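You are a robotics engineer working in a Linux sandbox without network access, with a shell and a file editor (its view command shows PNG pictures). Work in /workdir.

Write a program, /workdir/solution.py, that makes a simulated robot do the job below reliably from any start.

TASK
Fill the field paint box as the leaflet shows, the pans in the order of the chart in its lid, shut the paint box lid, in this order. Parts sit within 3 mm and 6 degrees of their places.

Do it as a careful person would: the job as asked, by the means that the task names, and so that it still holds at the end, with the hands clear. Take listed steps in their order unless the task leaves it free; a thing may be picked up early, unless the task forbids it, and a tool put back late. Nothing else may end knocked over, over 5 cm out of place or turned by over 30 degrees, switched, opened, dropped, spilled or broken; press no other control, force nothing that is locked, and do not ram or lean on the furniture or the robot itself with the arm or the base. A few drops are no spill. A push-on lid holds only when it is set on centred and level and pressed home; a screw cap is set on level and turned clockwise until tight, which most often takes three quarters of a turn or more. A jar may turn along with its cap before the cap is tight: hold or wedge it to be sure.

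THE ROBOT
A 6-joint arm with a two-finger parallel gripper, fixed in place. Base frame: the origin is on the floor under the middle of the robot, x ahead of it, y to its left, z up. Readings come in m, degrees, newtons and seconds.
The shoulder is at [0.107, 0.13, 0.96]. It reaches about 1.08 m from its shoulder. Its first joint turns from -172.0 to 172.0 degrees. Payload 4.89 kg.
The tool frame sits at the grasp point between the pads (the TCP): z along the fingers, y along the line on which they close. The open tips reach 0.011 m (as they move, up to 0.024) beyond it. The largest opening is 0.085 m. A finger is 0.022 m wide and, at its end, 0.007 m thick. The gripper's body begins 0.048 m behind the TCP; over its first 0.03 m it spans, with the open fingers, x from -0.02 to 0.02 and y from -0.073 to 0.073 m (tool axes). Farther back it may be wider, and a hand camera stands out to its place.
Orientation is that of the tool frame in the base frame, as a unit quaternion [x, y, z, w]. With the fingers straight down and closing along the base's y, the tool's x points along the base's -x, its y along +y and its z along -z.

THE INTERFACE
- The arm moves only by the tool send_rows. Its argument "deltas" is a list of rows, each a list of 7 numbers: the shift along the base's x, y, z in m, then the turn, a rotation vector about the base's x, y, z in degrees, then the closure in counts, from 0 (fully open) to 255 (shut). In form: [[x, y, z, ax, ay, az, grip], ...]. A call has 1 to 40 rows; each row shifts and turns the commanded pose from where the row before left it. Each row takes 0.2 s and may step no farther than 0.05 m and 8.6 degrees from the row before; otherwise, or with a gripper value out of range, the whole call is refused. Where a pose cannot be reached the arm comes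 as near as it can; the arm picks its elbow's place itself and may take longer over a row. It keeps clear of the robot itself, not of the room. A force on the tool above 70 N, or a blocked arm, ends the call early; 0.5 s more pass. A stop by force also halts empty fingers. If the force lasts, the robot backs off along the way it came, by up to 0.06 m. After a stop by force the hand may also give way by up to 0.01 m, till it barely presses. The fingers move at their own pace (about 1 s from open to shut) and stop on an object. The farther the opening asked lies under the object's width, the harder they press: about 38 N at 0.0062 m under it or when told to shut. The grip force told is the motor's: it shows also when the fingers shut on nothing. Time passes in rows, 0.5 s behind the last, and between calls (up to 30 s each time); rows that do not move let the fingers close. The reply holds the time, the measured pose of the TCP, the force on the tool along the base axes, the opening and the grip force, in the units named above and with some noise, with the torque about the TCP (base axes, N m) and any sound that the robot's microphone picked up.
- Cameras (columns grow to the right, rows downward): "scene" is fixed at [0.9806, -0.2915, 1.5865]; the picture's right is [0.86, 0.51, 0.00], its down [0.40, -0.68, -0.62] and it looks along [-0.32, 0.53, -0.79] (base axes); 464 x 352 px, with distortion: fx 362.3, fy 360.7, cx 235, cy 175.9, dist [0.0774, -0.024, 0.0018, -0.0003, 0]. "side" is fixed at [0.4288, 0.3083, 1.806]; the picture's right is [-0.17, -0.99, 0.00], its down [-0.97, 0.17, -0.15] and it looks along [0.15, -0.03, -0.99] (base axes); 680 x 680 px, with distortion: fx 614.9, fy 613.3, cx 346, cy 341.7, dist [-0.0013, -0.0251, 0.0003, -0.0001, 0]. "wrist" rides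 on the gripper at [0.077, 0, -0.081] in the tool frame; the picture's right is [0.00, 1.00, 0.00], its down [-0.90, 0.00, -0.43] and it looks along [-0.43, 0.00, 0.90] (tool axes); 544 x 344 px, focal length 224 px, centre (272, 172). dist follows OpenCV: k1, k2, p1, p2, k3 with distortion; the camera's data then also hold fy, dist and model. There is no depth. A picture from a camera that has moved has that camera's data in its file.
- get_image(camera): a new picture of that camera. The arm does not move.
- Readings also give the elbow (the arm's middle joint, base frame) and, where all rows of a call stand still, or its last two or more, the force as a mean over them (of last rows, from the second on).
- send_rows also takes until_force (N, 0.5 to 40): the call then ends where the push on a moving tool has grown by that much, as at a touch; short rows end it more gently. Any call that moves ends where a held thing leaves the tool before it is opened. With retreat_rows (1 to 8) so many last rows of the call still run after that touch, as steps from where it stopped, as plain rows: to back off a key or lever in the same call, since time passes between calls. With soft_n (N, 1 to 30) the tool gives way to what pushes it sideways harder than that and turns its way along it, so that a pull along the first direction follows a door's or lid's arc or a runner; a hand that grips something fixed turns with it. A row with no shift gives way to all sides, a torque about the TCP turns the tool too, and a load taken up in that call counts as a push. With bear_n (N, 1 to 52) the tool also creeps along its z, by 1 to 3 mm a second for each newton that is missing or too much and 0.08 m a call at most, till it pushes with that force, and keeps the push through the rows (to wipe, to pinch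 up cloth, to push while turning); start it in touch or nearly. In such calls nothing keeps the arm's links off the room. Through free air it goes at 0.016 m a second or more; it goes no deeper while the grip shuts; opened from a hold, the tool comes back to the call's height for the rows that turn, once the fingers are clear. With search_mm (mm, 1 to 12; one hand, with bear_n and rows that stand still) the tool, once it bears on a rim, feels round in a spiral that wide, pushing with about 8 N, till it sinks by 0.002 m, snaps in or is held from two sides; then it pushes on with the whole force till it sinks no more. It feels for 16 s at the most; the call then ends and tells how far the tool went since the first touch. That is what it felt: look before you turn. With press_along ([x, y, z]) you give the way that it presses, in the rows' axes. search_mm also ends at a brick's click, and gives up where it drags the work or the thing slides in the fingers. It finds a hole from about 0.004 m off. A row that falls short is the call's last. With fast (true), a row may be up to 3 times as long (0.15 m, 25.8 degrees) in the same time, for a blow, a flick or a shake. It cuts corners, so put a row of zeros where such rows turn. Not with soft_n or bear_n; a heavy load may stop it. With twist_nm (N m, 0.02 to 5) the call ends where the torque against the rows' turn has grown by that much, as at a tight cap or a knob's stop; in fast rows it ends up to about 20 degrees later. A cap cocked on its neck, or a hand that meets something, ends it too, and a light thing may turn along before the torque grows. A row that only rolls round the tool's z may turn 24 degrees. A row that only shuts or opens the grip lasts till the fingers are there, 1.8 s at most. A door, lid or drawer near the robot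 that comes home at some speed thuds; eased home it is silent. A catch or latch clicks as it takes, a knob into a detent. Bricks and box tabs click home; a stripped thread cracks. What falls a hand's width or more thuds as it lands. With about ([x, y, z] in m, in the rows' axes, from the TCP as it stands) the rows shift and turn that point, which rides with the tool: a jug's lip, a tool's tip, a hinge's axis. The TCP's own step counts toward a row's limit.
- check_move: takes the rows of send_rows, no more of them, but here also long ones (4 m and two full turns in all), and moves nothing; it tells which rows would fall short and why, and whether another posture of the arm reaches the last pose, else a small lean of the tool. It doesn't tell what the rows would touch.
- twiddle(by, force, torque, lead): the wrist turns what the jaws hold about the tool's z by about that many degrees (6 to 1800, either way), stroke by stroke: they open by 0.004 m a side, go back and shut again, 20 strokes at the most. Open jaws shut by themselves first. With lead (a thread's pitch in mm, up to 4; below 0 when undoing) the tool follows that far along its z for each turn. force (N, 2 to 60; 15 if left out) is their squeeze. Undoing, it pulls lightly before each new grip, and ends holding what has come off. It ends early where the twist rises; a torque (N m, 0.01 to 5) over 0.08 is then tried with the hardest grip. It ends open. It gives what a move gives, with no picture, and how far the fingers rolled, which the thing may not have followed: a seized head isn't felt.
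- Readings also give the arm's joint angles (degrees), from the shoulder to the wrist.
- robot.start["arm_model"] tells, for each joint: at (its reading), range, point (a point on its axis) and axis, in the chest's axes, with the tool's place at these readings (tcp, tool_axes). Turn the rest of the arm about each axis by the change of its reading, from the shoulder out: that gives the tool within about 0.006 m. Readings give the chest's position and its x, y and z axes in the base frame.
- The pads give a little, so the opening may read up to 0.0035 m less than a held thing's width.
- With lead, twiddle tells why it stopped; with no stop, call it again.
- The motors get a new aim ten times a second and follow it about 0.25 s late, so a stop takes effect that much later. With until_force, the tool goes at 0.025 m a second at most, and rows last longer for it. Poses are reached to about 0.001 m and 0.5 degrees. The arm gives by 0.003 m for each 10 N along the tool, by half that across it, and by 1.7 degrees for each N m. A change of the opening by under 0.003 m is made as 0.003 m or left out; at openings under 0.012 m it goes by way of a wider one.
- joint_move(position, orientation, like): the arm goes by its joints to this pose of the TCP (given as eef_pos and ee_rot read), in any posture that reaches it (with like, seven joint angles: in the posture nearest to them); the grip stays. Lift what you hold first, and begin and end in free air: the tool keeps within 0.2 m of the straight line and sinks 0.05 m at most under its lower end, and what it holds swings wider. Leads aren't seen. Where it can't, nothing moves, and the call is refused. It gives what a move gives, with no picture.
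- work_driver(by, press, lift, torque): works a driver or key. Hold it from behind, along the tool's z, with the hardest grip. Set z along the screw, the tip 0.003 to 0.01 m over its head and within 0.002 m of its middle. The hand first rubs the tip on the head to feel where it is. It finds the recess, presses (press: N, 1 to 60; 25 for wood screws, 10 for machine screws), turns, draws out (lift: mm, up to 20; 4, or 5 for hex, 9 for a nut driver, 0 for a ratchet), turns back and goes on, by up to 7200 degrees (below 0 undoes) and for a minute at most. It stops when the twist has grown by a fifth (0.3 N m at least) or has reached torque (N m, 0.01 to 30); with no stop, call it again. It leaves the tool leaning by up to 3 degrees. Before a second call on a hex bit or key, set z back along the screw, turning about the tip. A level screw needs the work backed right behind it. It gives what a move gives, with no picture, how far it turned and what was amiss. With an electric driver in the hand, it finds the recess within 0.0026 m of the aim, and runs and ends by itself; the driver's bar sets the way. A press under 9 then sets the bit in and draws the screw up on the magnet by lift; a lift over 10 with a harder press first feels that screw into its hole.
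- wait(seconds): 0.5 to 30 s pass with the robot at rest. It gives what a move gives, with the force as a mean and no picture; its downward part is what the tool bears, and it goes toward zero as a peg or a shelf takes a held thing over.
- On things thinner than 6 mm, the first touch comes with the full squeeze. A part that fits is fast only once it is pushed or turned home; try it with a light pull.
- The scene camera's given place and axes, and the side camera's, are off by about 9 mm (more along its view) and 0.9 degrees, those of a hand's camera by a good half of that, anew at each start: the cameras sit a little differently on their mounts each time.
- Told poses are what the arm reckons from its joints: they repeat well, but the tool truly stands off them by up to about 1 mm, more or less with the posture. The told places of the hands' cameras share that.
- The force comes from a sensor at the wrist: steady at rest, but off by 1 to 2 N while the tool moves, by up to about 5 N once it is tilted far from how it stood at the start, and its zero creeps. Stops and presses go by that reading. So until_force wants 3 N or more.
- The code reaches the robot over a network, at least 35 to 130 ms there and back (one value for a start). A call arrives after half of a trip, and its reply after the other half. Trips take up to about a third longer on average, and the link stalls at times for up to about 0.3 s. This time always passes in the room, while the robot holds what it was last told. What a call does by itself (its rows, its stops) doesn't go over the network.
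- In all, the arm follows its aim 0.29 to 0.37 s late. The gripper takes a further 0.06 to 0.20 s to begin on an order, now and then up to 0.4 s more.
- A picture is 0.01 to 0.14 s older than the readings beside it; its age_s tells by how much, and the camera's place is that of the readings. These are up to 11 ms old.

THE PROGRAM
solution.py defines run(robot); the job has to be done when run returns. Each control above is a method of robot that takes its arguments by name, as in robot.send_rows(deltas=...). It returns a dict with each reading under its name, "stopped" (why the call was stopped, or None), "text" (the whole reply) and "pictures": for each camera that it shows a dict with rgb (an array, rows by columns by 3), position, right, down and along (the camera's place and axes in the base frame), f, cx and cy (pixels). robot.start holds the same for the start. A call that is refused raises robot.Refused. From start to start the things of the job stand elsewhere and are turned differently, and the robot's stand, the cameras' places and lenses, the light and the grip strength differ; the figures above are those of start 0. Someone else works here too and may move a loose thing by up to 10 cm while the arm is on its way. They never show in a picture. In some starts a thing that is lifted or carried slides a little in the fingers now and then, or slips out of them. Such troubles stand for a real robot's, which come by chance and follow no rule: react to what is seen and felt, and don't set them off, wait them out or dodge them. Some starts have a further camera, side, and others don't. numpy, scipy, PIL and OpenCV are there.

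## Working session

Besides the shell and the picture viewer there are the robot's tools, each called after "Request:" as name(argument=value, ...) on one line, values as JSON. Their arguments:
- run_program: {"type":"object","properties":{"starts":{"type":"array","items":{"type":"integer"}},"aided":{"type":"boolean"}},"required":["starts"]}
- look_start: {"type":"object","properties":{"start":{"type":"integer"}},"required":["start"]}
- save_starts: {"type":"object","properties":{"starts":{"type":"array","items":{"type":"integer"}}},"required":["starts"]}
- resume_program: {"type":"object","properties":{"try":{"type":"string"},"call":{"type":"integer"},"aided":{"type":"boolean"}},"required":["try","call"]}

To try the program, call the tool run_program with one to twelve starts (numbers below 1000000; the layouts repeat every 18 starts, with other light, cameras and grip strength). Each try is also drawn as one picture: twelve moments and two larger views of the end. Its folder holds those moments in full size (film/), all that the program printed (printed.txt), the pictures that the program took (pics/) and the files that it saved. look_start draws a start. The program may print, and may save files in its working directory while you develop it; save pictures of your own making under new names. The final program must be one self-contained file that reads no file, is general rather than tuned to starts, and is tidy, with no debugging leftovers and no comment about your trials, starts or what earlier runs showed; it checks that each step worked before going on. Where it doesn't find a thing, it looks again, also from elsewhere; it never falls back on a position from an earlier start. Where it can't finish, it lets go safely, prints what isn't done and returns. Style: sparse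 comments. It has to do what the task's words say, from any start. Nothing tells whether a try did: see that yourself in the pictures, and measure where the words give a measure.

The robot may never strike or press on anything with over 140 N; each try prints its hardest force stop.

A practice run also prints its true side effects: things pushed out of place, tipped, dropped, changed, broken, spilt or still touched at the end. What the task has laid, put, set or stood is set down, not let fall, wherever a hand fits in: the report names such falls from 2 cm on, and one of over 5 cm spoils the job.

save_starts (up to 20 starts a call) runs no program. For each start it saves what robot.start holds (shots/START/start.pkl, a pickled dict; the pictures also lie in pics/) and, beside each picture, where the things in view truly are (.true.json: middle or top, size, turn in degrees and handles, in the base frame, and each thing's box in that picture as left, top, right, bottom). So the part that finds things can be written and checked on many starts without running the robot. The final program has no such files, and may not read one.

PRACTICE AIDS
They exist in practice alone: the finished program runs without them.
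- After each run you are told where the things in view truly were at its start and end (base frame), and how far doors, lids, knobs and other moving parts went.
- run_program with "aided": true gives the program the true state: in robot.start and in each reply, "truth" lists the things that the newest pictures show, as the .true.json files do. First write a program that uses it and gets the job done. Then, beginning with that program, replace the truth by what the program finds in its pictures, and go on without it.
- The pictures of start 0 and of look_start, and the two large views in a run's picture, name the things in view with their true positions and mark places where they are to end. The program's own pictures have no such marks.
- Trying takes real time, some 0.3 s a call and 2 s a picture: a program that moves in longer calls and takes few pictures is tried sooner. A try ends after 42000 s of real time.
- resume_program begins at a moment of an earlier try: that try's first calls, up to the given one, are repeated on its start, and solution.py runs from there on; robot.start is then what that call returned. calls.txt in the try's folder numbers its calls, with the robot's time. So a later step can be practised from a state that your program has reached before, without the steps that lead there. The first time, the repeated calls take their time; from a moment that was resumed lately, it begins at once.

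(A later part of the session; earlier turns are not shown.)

```bash
cd /workdir && ls -la . src devsrc && wc -l src/*.py && cat build.sh
```

```text
.:
total 144
drwxr-xr-x  9 agent agent  4096 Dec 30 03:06 .
drwxr-xr-x 22 root  root   4096 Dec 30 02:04 ..
-rw-r--r--  1 agent agent  2648 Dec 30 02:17 ba.py
-rwxr-xr-x  1 agent agent   360 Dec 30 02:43 build.sh
-rw-r--r--  1 agent agent  1900 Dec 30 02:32 cal0.py
-rw-r--r--  1 agent agent  3695 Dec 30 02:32 cal1.py
-rw-r--r--  1 agent agent  3529 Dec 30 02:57 dev.py
drwxr-xr-x  2 agent agent  4096 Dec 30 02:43 devsrc
-rw-r--r--  1 agent agent   571 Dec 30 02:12 geo.py
-rw-r--r--  1 agent agent   200 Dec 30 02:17 he0.npy
-rw-r--r--  1 agent agent  1666 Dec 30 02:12 lib0.py
drwxr-xr-x  2 agent agent  4096 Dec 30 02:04 pics
drwxr-xr-x 16 agent agent  4096 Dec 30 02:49 runs
-rw-r--r--  1 agent agent   688 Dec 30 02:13 sheet.py
drwxr-xr-x 20 agent agent  4096 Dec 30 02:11 shots
-rw-r--r--  1 agent agent  1695 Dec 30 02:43 sim.py
-rw-r--r--  1 agent agent 41944 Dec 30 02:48 solution.py
drwxr-xr-x  2 agent agent  4096 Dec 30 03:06 src
drwxr-xr-x  3 agent agent  4096 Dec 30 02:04 start0
-rw-r--r--  1 agent agent  1333 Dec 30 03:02 t_col.py
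-rw-r--r--  1 agent agent   734 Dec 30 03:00 t_find.py
-rw-r--r--  1 agent agent   688 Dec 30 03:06 t_ground.py
-rw-r--r--  1 agent agent  2390 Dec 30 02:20 tomo.py
-rw-r--r--  1 agent agent   281 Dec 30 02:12 tr.py
drwxr-xr-x  2 agent agent  4096 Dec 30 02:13 v

devsrc:
total 16
drwxr-xr-x 2 agent agent 4096 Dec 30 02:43 .
drwxr-xr-x 9 agent agent 4096 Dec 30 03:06 ..
-rw-r--r-- 1 agent agent 1412 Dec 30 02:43 collect.py
-rw-r--r-- 1 agent agent 1353 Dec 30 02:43 rec.py

src:
total 88
drwxr-xr-x 2 agent agent  4096 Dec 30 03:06 .
drwxr-xr-x 9 agent agent  4096 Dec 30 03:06 ..
-rw-r--r-- 1 agent agent  6098 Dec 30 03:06 p1_base.py
-rw-r--r-- 1 agent agent  7334 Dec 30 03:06 p2_parts.py
-rw-r--r-- 1 agent agent  7715 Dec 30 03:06 p3_vision.py
-rw-r--r-- 1 agent agent  9518 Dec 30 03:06 p4_find.py
-rw-r--r-- 1 agent agent 15987 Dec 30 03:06 p4_things.py
-rw-r--r-- 1 agent agent  7189 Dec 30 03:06 p5_arm.py
-rw-r--r-- 1 agent agent  5566 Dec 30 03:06 p6_plan.py
-rw-r--r-- 1 agent agent 10354 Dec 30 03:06 p7_bench.py
  186 src/p1_base.py
  160 src/p2_parts.py
  170 src/p3_vision.py
  189 src/p4_find.py
  345 src/p4_things.py
  152 src/p5_arm.py
  101 src/p6_plan.py
  187 src/p7_bench.py
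 1490 total
#!/bin/bash
# build.sh            -> final solution.py
# build.sh dev [main] -> with recorder (and another run())
cd /workdir; cat src/p*.py > solution.py
if [ "$1" = dev ]; then shift; for m in "$@"; do cat devsrc/$m.py >> solution.py; done; cat devsrc/rec.py >> solution.py; fi
python -c "import ast;ast.parse(open('solution.py').read())"; wc -l solution.py
```

```bash
cd /workdir && cat src/p1_base.py src/p2_parts.py
```

```text
"""Fill the field paint box as its leaflet shows, then shut the lid.

Lengths are in mm and angles in degrees. The work frame lies under the middle
of the box, on the mat: x to the right, y towards the hinge, z up.
"""
import collections
import copy
import itertools

import cv2
import numpy as np
from scipy import ndimage
from scipy.optimize import least_squares, linear_sum_assignment
from scipy.spatial.transform import Rotation

X, Y, Z = np.eye(3)
norm = np.linalg.norm


class Trouble(Exception):
    """A step did not work out."""


# ---------------------------------------------------------------- geometry

def shift(x=0.0, y=0.0, z=0.0):
    T = np.eye(4)
    T[:3, 3] = x, y, z
    return T


def turn(axis, degrees=1.0):
    T = np.eye(4)
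    T[:3, :3] = cv2.Rodrigues(np.radians(degrees) * np.asarray(axis, float))[0]
    return T


def frame(origin, x, y, z):
    T = shift(*origin)
    T[:3, :3] = np.column_stack([x, y, z])
    return T


def twist(v):
    return shift(*v[:3]) @ turn(v[3:6])


def inv(T):
    return frame(-T[:3, 3] @ T[:3, :3], *T[:3, :3])


def attitude(T):
    return frame((0, 0, 0), *T[:3, :3].T)


def apply(T, points):
    return np.asarray(points, float) @ T[:3, :3].T + T[:3, 3]


def unit(v):
    return v / (norm(v, axis=-1, keepdims=True) + 1e-12)


def rotvec(T):
    return Rotation.from_matrix(T[:3, :3]).as_rotvec(degrees=True)


def bearing(v):
    return np.degrees(np.arctan2(v[1], v[0]))


def between(a, b):
    return np.degrees(np.arccos(np.clip(unit(a) @ unit(b), -1, 1)))


def wrap(angle, period=360.0):
    return (angle + period / 2) % period - period / 2


def flat(x, y, z, yaw):
    return shift(x, y, z) @ turn(Z, yaw)


def swing(a, b):
    """The shortest turn that takes direction a to b."""
    return turn(unit(np.cross(a, b)), between(a, b))


class Block:
    """A cuboid solid."""

    def __init__(self, T, half):
        self.T, self.half = T, np.asarray(half, float)

    @classmethod
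    def span(cls, xs, ys, zs):
        low, high = np.sort([xs, ys, zs]).T
        return cls(shift(*(low + high) / 2), (high - low) / 2)

    def moved(self, T):
        return Block(T @ self.T, self.half)

    def grown(self, by):
        return Block(self.T, self.half + by)

    def corners(self):
        return apply(self.T, self.half * list(itertools.product((-1, 1), repeat=3)))

    def skin(self, step):
        ticks = [np.linspace(-h, h, int(np.ceil(2 * h / step)) + 1) for h in self.half]
        grid = np.stack(np.meshgrid(*ticks), -1).reshape(-1, 3)
        return apply(self.T, grid[(abs(grid) > self.half - 1e-6).any(1)])

    def distance(self, points):
        d = abs(apply(inv(self.T), points)) - self.half
        return norm(np.maximum(d, 0), axis=-1) + np.minimum(d.max(-1), 0)

    def hides(self, points, eye):
        back = inv(self.T)
        start = apply(back, points)
        way = unit(apply(back, eye) - start) + 1e-9
        a, b = (-self.half - start) / way, (self.half - start) / way
        enter, leave = np.minimum(a, b).max(1), np.maximum(a, b).min(1)
        return leave > np.maximum(enter, 0) + 0.6


def moved(blocks, T):
    return [b.moved(T) for b in blocks]


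def clearance(poses, movers, obstacles, far=25.0):
    """For each pose, the least gap between the movers at that pose and the obstacles."""
    A = (poses[:, None] @ np.array([b.T for b in movers])).reshape(-1, 4, 4)
    size_a = np.tile([b.half for b in movers], (len(poses), 1))
    B, size_b = np.array([b.T for b in obstacles]), np.array([b.half for b in obstacles])
    offset = np.einsum("nmi,mij->nmj", A[:, None, :3, 3] - B[:, :3, 3], B[:, :3, :3])
    n, m = np.nonzero(norm(np.maximum(abs(offset) - size_b, 0), axis=2) < norm(size_a, axis=1)[:, None] + far)
    R, t, a, b = B[m, :3, :3].transpose(0, 2, 1) @ A[n, :3, :3], offset[n, m], size_a[n], size_b[m]
    S = abs(R)
    gaps = [abs(t) - b - (S * a[:, None]).sum(2),
            abs((R * t[:, :, None]).sum(1)) - a - (S * b[:, :, None]).sum(1)]
    up, down = [1, 2, 0], [2, 0, 1]
    for i, j, k in zip(range(3), up, down):
        across = (abs(t[:, [k]] * R[:, j] - t[:, [j]] * R[:, k]) - b[:, [j]] * S[:, k] - b[:, [k]] * S[:, j]
                  - a[:, up] * S[:, i, down] - a[:, down] * S[:, i, up])
        sine = np.sqrt(np.maximum(1 - R[:, i] ** 2, 1e-9))
        gaps.append(np.where(sine > 0.05, across / sine, -np.inf))
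    least = np.full(len(poses), far)
    np.minimum.at(least, n // len(movers), np.hstack(gaps).max(1))
    return least


class Shape:
    """Points along a thing's edges, each with its tangent, the way to its
    darker side, the normal of its face and whether that contrast is certain.
    thin says that the edges border a narrow bright rim, which blur widens."""

    def __init__(self, edges, blocks=(), channel="white", thin=False):
        rows = np.vstack(edges)
        self.points, self.along, self.out, self.normal = np.split(rows[:, :12], 4, axis=1)
        self.signed = rows[:, 12] > 0
        self.blocks, self.channel, self.thin = list(blocks), channel, thin


def edge(a, b, out, normal=Z, signed=True, step=3.0, trim=1.5):
    a, b = np.asarray(a, float), np.asarray(b, float)
    length = norm(b - a)
    s = np.linspace(trim, length - trim, max(2, round(length / step)))[:, None]
    rest = np.r_[unit(b - a), out, normal, signed]
    return np.hstack([a + s * unit(b - a), np.tile(rest, (len(s), 1))])


def outline(T, hx, hy, bright=True, **options):
    """The edges of a rectangle that is brighter, or darker, than its surround."""
    x, y, z, c = T[:3].T
    sign = 1 if bright else -1
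    return [edge(c + s * h * u - k * v, c + s * h * u + k * v, sign * s * u, z, **options)
            for u, h, v, k in ((x, hx, y, hy), (y, hy, x, hx)) for s in (-1, 1)]


def ring(radius, z, bright=True, signed=True, count=40):
    a = np.linspace(0, 2 * np.pi, count, endpoint=False)
    radial = np.column_stack([np.cos(a), np.sin(a), 0 * a])
    return np.hstack([radius * radial + z * Z, np.cross(Z, radial), radial * (1 if bright else -1),
                      np.tile(np.r_[Z, signed], (count, 1))])


# ---------------------------------------------------------------- the parts

BOX_X, BOX_Y, BOX_TOP, WALL, BOX_FLOOR = 108.25, 74.25, 15.5, 3.0, 2.5
DIVIDER_TOP, DIVIDER_HALF = 10.5, 1.25
SIDE_DIVIDER, FRONT_DIVIDER, CUP_DIVIDER, TUBE_DIVIDER = 59.8, -47.9, 12.2, 18.5
LID_DEPTH, CHART_DEPTH, LID_OPEN = 11.0, 8.15, 115.0
SWATCH_HALF, SWATCH_PITCH = (15.05, 22.4), 33.1
SWATCHES = np.array([[(column - 2.5) * SWATCH_PITCH, -rise, CHART_DEPTH]
                     for rise in (109.1, 42.3) for column in range(6)])
CHART_PAPER = np.array([(x, -y, CHART_DEPTH) for x in range(-95, 96, 5) for y in (14, 69, 75, 81, 137)])

HOLDER_HALF = (80.7, 58.0)
PLATE, CELL_TOP, RIB_TOP, RIB_HALF = 2.3, 7.0, 17.8, (35.0, 2.0)
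CELL_HALF, CELL_WALL, PITCH = (11.0, 16.0), 2.2, 26.15
CELLS = np.array([[(column - 2.5) * PITCH, y] for y in (30.0, -30.0) for column in range(6)])

PAN_HALF = np.array([10.0, 15.0, 6.0])
PAN_RIM = 1.5


def lid_pose(angle):
    """The lid's frame: on the hinge, and in line with the box's when shut."""
    return shift(0, BOX_Y, BOX_TOP) @ turn(X, -angle)


def box_shape():
    ix, iy = BOX_X - WALL, BOX_Y - WALL
    walls = [Block.span((s * ix, s * BOX_X), (-BOX_Y, BOX_Y), (0, BOX_TOP)) for s in (-1, 1)]
    walls += [Block.span((-BOX_X, BOX_X), (s * iy, s * BOX_Y), (0, BOX_TOP)) for s in (-1, 1)]
    height, thick = (0, DIVIDER_TOP), np.array([-DIVIDER_HALF, DIVIDER_HALF])
    dividers = [
        Block.span((-ix, ix), FRONT_DIVIDER + thick, height),
        Block.span(SIDE_DIVIDER + thick, (FRONT_DIVIDER, iy), height),
        Block.span((SIDE_DIVIDER, ix), CUP_DIVIDER + thick, height),
        Block.span(TUBE_DIVIDER + thick, (-iy, FRONT_DIVIDER), height)]
    top = shift(z=BOX_TOP)
    edges = outline(top, BOX_X, BOX_Y, signed=False, step=6)[:3]
    edges += outline(top, ix, iy, signed=False, step=6)[:3]
    for d in dividers:
        sides = outline(d.T @ shift(z=d.half[2]), *d.half[:2], signed=False, step=6, trim=5)
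        edges += sides[:2] if d.half[0] < d.half[1] else sides[2:]
    floor = Block.span((-BOX_X, BOX_X), (-BOX_Y, BOX_Y), (0, BOX_FLOOR))
    return Shape(edges, walls + dividers + [floor])


def lid_shape():
    ix, length, depth = BOX_X - WALL, 2 * BOX_Y, (0, LID_DEPTH)
    blocks = [Block.span((-BOX_X, BOX_X), (-length, 0), (CHART_DEPTH, LID_DEPTH))]
    blocks += [Block.span((s * ix, s * BOX_X), (-length, 0), depth) for s in (-1, 1)]
    blocks += [Block.span((-BOX_X, BOX_X), ys, depth) for ys in ((-WALL, 0), (-length, WALL - length))]
    edges = [e for s in SWATCHES
             for e in outline(shift(*s) @ turn(X, 180), *SWATCH_HALF, bright=False, step=7, trim=4)]
    return Shape(edges, blocks)


def holder_shape():
    (hx, hy), (cx, cy) = HOLDER_HALF, CELL_HALF
    height = (0, CELL_TOP)
    blocks = [Block.span((-hx, hx), (-hy, hy), (0, PLATE)),
              Block(shift(z=RIB_TOP / 2), (*RIB_HALF, RIB_TOP / 2))]
    edges = outline(shift(z=PLATE), hx, hy, step=6)[2:]
    edges += outline(shift(z=RIB_TOP), *RIB_HALF, signed=False, step=5)[2:]
    for x, y in CELLS:
        edges += outline(shift(x, y, CELL_TOP), cx, cy, bright=False, step=5, trim=3)
    for y in CELLS[::6, 1]:
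        edges += outline(shift(0, y, CELL_TOP), 3 * PITCH + 2, cy + CELL_WALL, step=6, trim=3)
        blocks += [Block.span((-hx, hx), (y + s * cy, y + s * (cy + CELL_WALL)), height) for s in (-1, 1)]
        blocks += [Block.span((x - 2, x + 2), (y - cy, y + cy), height) for x in PITCH * np.arange(-3, 4)]
    return Shape(edges, blocks)


def rod_shape(sections, eye, channel="white"):
    """The outline and the colour bands of a round rod along x, as seen from eye.

    A section gives x, two half widths, and the tone of the stretch after it:
    1 for brighter than the ground, -1 for darker, 0 to leave it out.
    """
    def point(section, angle):
        x, wide, high, _ = section
        angle = np.arctan2(eye[2] / high, eye[1] / wide) + np.radians(angle)
        return np.array([x, wide * np.cos(angle), high * np.sin(angle)])

    edges, facing = [], unit(eye)
    for i, section in enumerate(sections):
        before, tone = sections[i - 1][3], section[3]
        for side in (-90, 90) if tone else ():
            a, b = point(section, side), point(sections[i + 1], side)
            if norm(b - a) > 6:
                edges.append(edge(a, b, tone * np.sign(side) * unit(np.cross(X, eye)), facing, step=2.5))
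        if tone != before:
            end_on = (i == 0 and eye[0] < section[0]) or (i == len(sections) - 1 and eye[0] > section[0])
            arc = [point(section, 180 * end_on + a) for a in (-45, -15, 15, 45)]
            edges += [edge(a, b, np.sign(before - tone) * X, facing, trim=0.7) for a, b in zip(arc, arc[1:])]
    return Shape(edges, channel=channel)


def hull_shape(points, eye, channel):
    """The outline of a convex thing that is brighter than its ground, as seen from eye."""
    seen = apply(swing(eye, Z), points - eye)
    hull = points[cv2.convexHull(np.float32(1000 * seen[:, :2] / seen[:, 2:]), returnPoints=False)[:, 0]]
    edges = []
    for a, b in zip(hull, np.roll(hull, 1, 0)):
        out = unit(np.cross(b - a, eye))
        if norm(np.cross(b - a, unit(eye))) > 4:
            edges.append(edge(a, b, out * np.sign(out @ a), unit(eye), step=2.5, trim=1))
    return Shape(edges, channel=channel)


BOX, LID, HOLDER = box_shape(), lid_shape(), holder_shape()
RING = ring(1, 0, count=8)[:, :3]


# ---------------------------------------------------------------- the hand

PAD_HALF, PAD_THICK, PAD_LENGTH, WIDEST = 11.0, 7.5, 37.5, 85.0
HAND_BODY = [Block.span((-20, 20), (-43, 43), (-105, -48)),
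             Block.span((-38, 38), (-38, 38), (-215, -100)),
             Block.span((-58, -28), (-19, 19), (-123, -84)),
             Block.span((35, 70), (-8, 8), (-130, -100)),
             Block.span((58, 108), (-25, 25), (-125, -74))]


def tip_reach(gap):
    """How far the finger tips stand out beyond the TCP."""
    return np.sqrt(57.5 ** 2 - (gap / 2 - 5.5) ** 2) - 33.0


def corner_dip(pitch):
    """How much lower than its middle a pitched finger tip's corner is."""
    return PAD_HALF * abs(np.tan(np.radians(pitch)))


def finger_blocks(gap):
    h, tip = gap / 2, tip_reach(gap)
    heel = np.array([0, h + 26, tip - 52])
    knuckle = np.array([0, 58.0 + 0.06 * gap, -68 - 0.2 * gap])
    blocks = []
    for s in (-1, 1):
        side = np.array([1, s, 1])
        bar = unit((heel - knuckle) * side)
        blocks += [
            Block.span((-PAD_HALF, PAD_HALF), (s * h, s * (h + PAD_THICK)), (tip - PAD_LENGTH, tip)),
            Block.span((-8, 8), (s * h, s * (h + 13.5)), (tip - 45, tip - 6)),
            Block.span((-15, 15), (s * h, s * (h + 30)), (tip - 60, tip - 40)),
            Block(frame((heel + knuckle) * side / 2, X, np.cross(bar, X), bar),
                  (19, 7.5, norm(heel - knuckle) / 2 + 6))]
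    return blocks


def finger_shape(gap):
    tip = tip_reach(gap)
    edges = []
    for s in (-1, 1):
        y = s * gap / 2
        edges += [edge((PAD_HALF, y, tip), (PAD_HALF, y + s * PAD_THICK, tip), -Z, X, step=1, trim=1.2),
                  edge((PAD_HALF, y, tip), (-PAD_HALF, y, tip), -Z, -s * Y, step=2.5, trim=3),
                  edge((-PAD_HALF, y, tip), (-PAD_HALF, y, tip - PAD_LENGTH), X, -s * Y, step=4, trim=4)]
    return Shape(edges)
```

```bash
cd /workdir && cat src/p3_vision.py
```

```text
# ---------------------------------------------------------------- pictures

GRID_STEP, GRID_HEIGHT = 1.25, 6.0
GRID = np.stack(np.meshgrid(np.arange(-530, 520, GRID_STEP), np.arange(-220, 420, GRID_STEP), 0), -1)[:, :, 0]


def sample(image, pixels):
    return cv2.remap(image, np.float32(pixels), None, cv2.INTER_LINEAR, borderMode=cv2.BORDER_REPLICATE)


class Rig:
    """What all views share: the work frame, the camera's pose on the tool and the light's colour."""

    def __init__(self, mount):
        self.work, self.mount, self.light = np.eye(4), mount, np.ones(3, np.float32)


def told_pose(picture):
    u, _, v = np.linalg.svd([picture["right"], picture["down"], picture["along"]])
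    return frame(1000 * np.asarray(picture["position"]), *(u @ v))


class View:
    """A picture of the hand camera; tool is the TCP's pose in the base frame."""

    def __init__(self, picture, rig, tool, gap):
        self.rig, self.tool, self.gap, self.rgb = rig, tool, gap, picture["rgb"]
        self.linear = cv2.GaussianBlur(255 * (np.float32(self.rgb) / 255) ** 2.2, (0, 0), 0.6)
        self.focal = picture["f"]
        self.centre = np.array([picture["cx"], picture["cy"]]) - 0.5
        self.update()

    def update(self):
        r, g, b = np.moveaxis(self.linear / self.rig.light, 2, 0)
        self.channels = {"white": np.minimum(np.minimum(r, g), b),
                         "yellow": 100 + 100 * (g - b) / (g + b + 1), "red": 100 + 100 * (r - g) / (r + g + 1)}
        self.blind = self.cover(finger_blocks(self.gap) + HAND_BODY[:1], inv(self.rig.mount), 0.8)

    def cover(self, blocks, to_camera=None, grow=0.0):
        """A mask of the pixels that these blocks take up."""
        to_camera = inv(self.pose) if to_camera is None else to_camera
        mask = np.zeros(self.rgb.shape[:2], np.uint8)
        for block in blocks:
            points = apply(to_camera, block.grown(grow).skin(max(block.half) / 2))
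            points = points[points[:, 2] > 10]
            if len(points):
                cv2.fillConvexPoly(mask, cv2.convexHull(np.int32(self.pixels(points).round())), 1)
        return mask

    @property
    def pose(self):
        return inv(self.rig.work) @ self.tool @ self.rig.mount

    @property
    def eye(self):
        return self.pose[:3, 3]

    def pixels(self, points):
        """Where points, given in the camera's frame, lie in the picture."""
        return points[..., :2] / np.maximum(points[..., 2:], 1.0) * self.focal + self.centre

    def project(self, points):
        return self.pixels(apply(inv(self.pose), points))

    def rays(self, pixels):
        p = (np.asarray(pixels, float).reshape(-1, 2) - self.centre) / self.focal
        return np.column_stack([p, np.ones(len(p))]) @ self.pose[:3, :3].T

    def on_level(self, pixels, z):
        rays = self.rays(pixels)
        return self.eye + rays * (z - self.eye[2]) / rays[:, 2:]

    def shows(self, pixels, fingers=True, margin=3):
        height, width = self.blind.shape
        u, v = np.moveaxis(pixels, -1, 0)
        inside = (u > margin) & (v > margin) & (u < width - 1 - margin) & (v < height - 1 - margin)
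        if fingers:
            inside &= self.blind[np.int32(v * inside + 0.5), np.int32(u * inside + 0.5)] == 0
        return inside

    def sees(self, points, blocks=()):
        points = np.asarray(points, float).reshape(-1, 3)
        seen = self.shows(self.project(points))
        for block in blocks:
            seen &= ~block.hides(points, self.eye)
        return seen

    def colours(self, points):
        """The colours at these points, as under white light."""
        return sample(self.linear, self.project(np.reshape(points, (-1, 1, 3))))[:, 0] / self.rig.light

    def from_above(self, z, screens):
        """The channels, redrawn on the grid at that height; nan where it is not seen."""
        points = apply(inv(self.pose), GRID + z * Z)
        at = self.pixels(points)
        hidden = sample(self.blind | self.cover(screens, grow=2), at) > 0
        seen = self.shows(at, False) & ~hidden & (points[..., 2] > 30) & (points[..., 2] < 520)
        return {name: np.where(seen, sample(c, at), np.nan) for name, c in self.channels.items()}


class Sighting:
    """A shape's edges as matched in one view, for a pose in the camera's frame."""

    def __init__(self, view, shape, T, reach, blocks=(), fingers=True):
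        points, eye = shape.points, inv(T)[:3, 3]
        at = view.pixels(apply(T, points))
        keep = view.shows(at, fingers, reach + 2)
        keep &= (unit(eye - points) * shape.normal).sum(1) > 0.12
        for block in [*shape.blocks, *blocks]:
            keep[keep] = ~block.hides(points[keep], eye)
        self.view, self.points, at = view, points[keep], at[keep]
        along = unit(view.pixels(apply(T, self.points + 0.1 * shape.along[keep])) - at)
        out = view.pixels(apply(T, self.points + 0.1 * shape.out[keep])) - at
        self.normal = unit(out - along * (out * along).sum(1, keepdims=True))

        steps = np.arange(-reach - 1, reach + 1.01, 0.5)
        line = at[:, None] + steps[:, None] * self.normal[:, None]
        profile = line[..., 0]
        if len(at):
            profile = sum(sample(view.channels[shape.channel], line + k * along[:, None]) for k in (-1, 0, 1)) / 3
        slope = profile[:, :-2] - profile[:, 2:]
        slope = np.where(shape.signed[keep, None], slope, abs(slope))
        left, middle, right = slope[:, :-2], slope[:, 1:-1], slope[:, 2:]
        steps = steps[2:-2]
        merit = np.where((middle >= left) & (middle > right), np.sqrt(np.maximum(middle, 0)), 0)
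        best = np.arange(len(at)), (merit * np.exp(-0.5 * (steps / reach) ** 2)).argmax(1)
        bend = np.maximum(2 * middle[best] - left[best] - right[best], 1e-6)
        offset = steps[best[1]] + np.clip(0.25 * (right[best] - left[best]) / bend, -0.5, 0.5)
        contrast = merit[best] ** 2 / (profile.mean(1) + 4)
        self.weight = np.clip((contrast - 0.015) / 0.06, 0, 1)
        if shape.thin:
            offset -= np.clip(offset @ self.weight / (self.weight.sum() + 1), 0, 1.2)
        self.target = at + offset[:, None] * self.normal

    def errors(self, T):
        return ((self.view.pixels(apply(T, self.points)) - self.target) * self.normal).sum(1)

    def agrees(self, T):
        return self.weight * (abs(self.errors(T)) < 0.9)


def align(place, items, slack, reaches=(5, 3, 2)):
    """Find the values x for which shapes, posed by place(x), lie on their edges.

    items holds the other arguments of a Sighting for each of these poses; slack
    is how far each value may be from 0. Also gives how well each item agrees.
    """
    slack = np.asarray(slack, float)
    x = np.zeros(len(slack))
    for reach in reaches:
        sightings = [Sighting(item[0], item[1], T, reach, *item[2:]) for item, T in zip(items, place(x))]

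        def errors(values):
            return np.concatenate([s.errors(T) for s, T in zip(sightings, place(values))])

        weight, r = np.concatenate([s.weight for s in sightings]), errors(x)
        J = np.column_stack([(errors(x + 1e-3 * d) - r) / 1e-3 for d in np.eye(len(x))])
        step = np.zeros(len(x))
        for scale in np.geomspace(reach / 2, max(0.3, reach / 8), 6):
            w = weight / (1 + ((r + J @ step) / scale) ** 2) / scale
            step = -np.linalg.solve((J.T * w) @ J + np.diag(slack ** -2), (J.T * w) @ r + x / slack ** 2)
        x += step
    return x, [s.agrees(T) for s, T in zip(sightings, place(x))]


def share(agreements, least=12):
    """The part of the visible edge points that was found in place."""
    return sum(a.sum() for a in agreements) / max(least, sum(len(a) for a in agreements))
```

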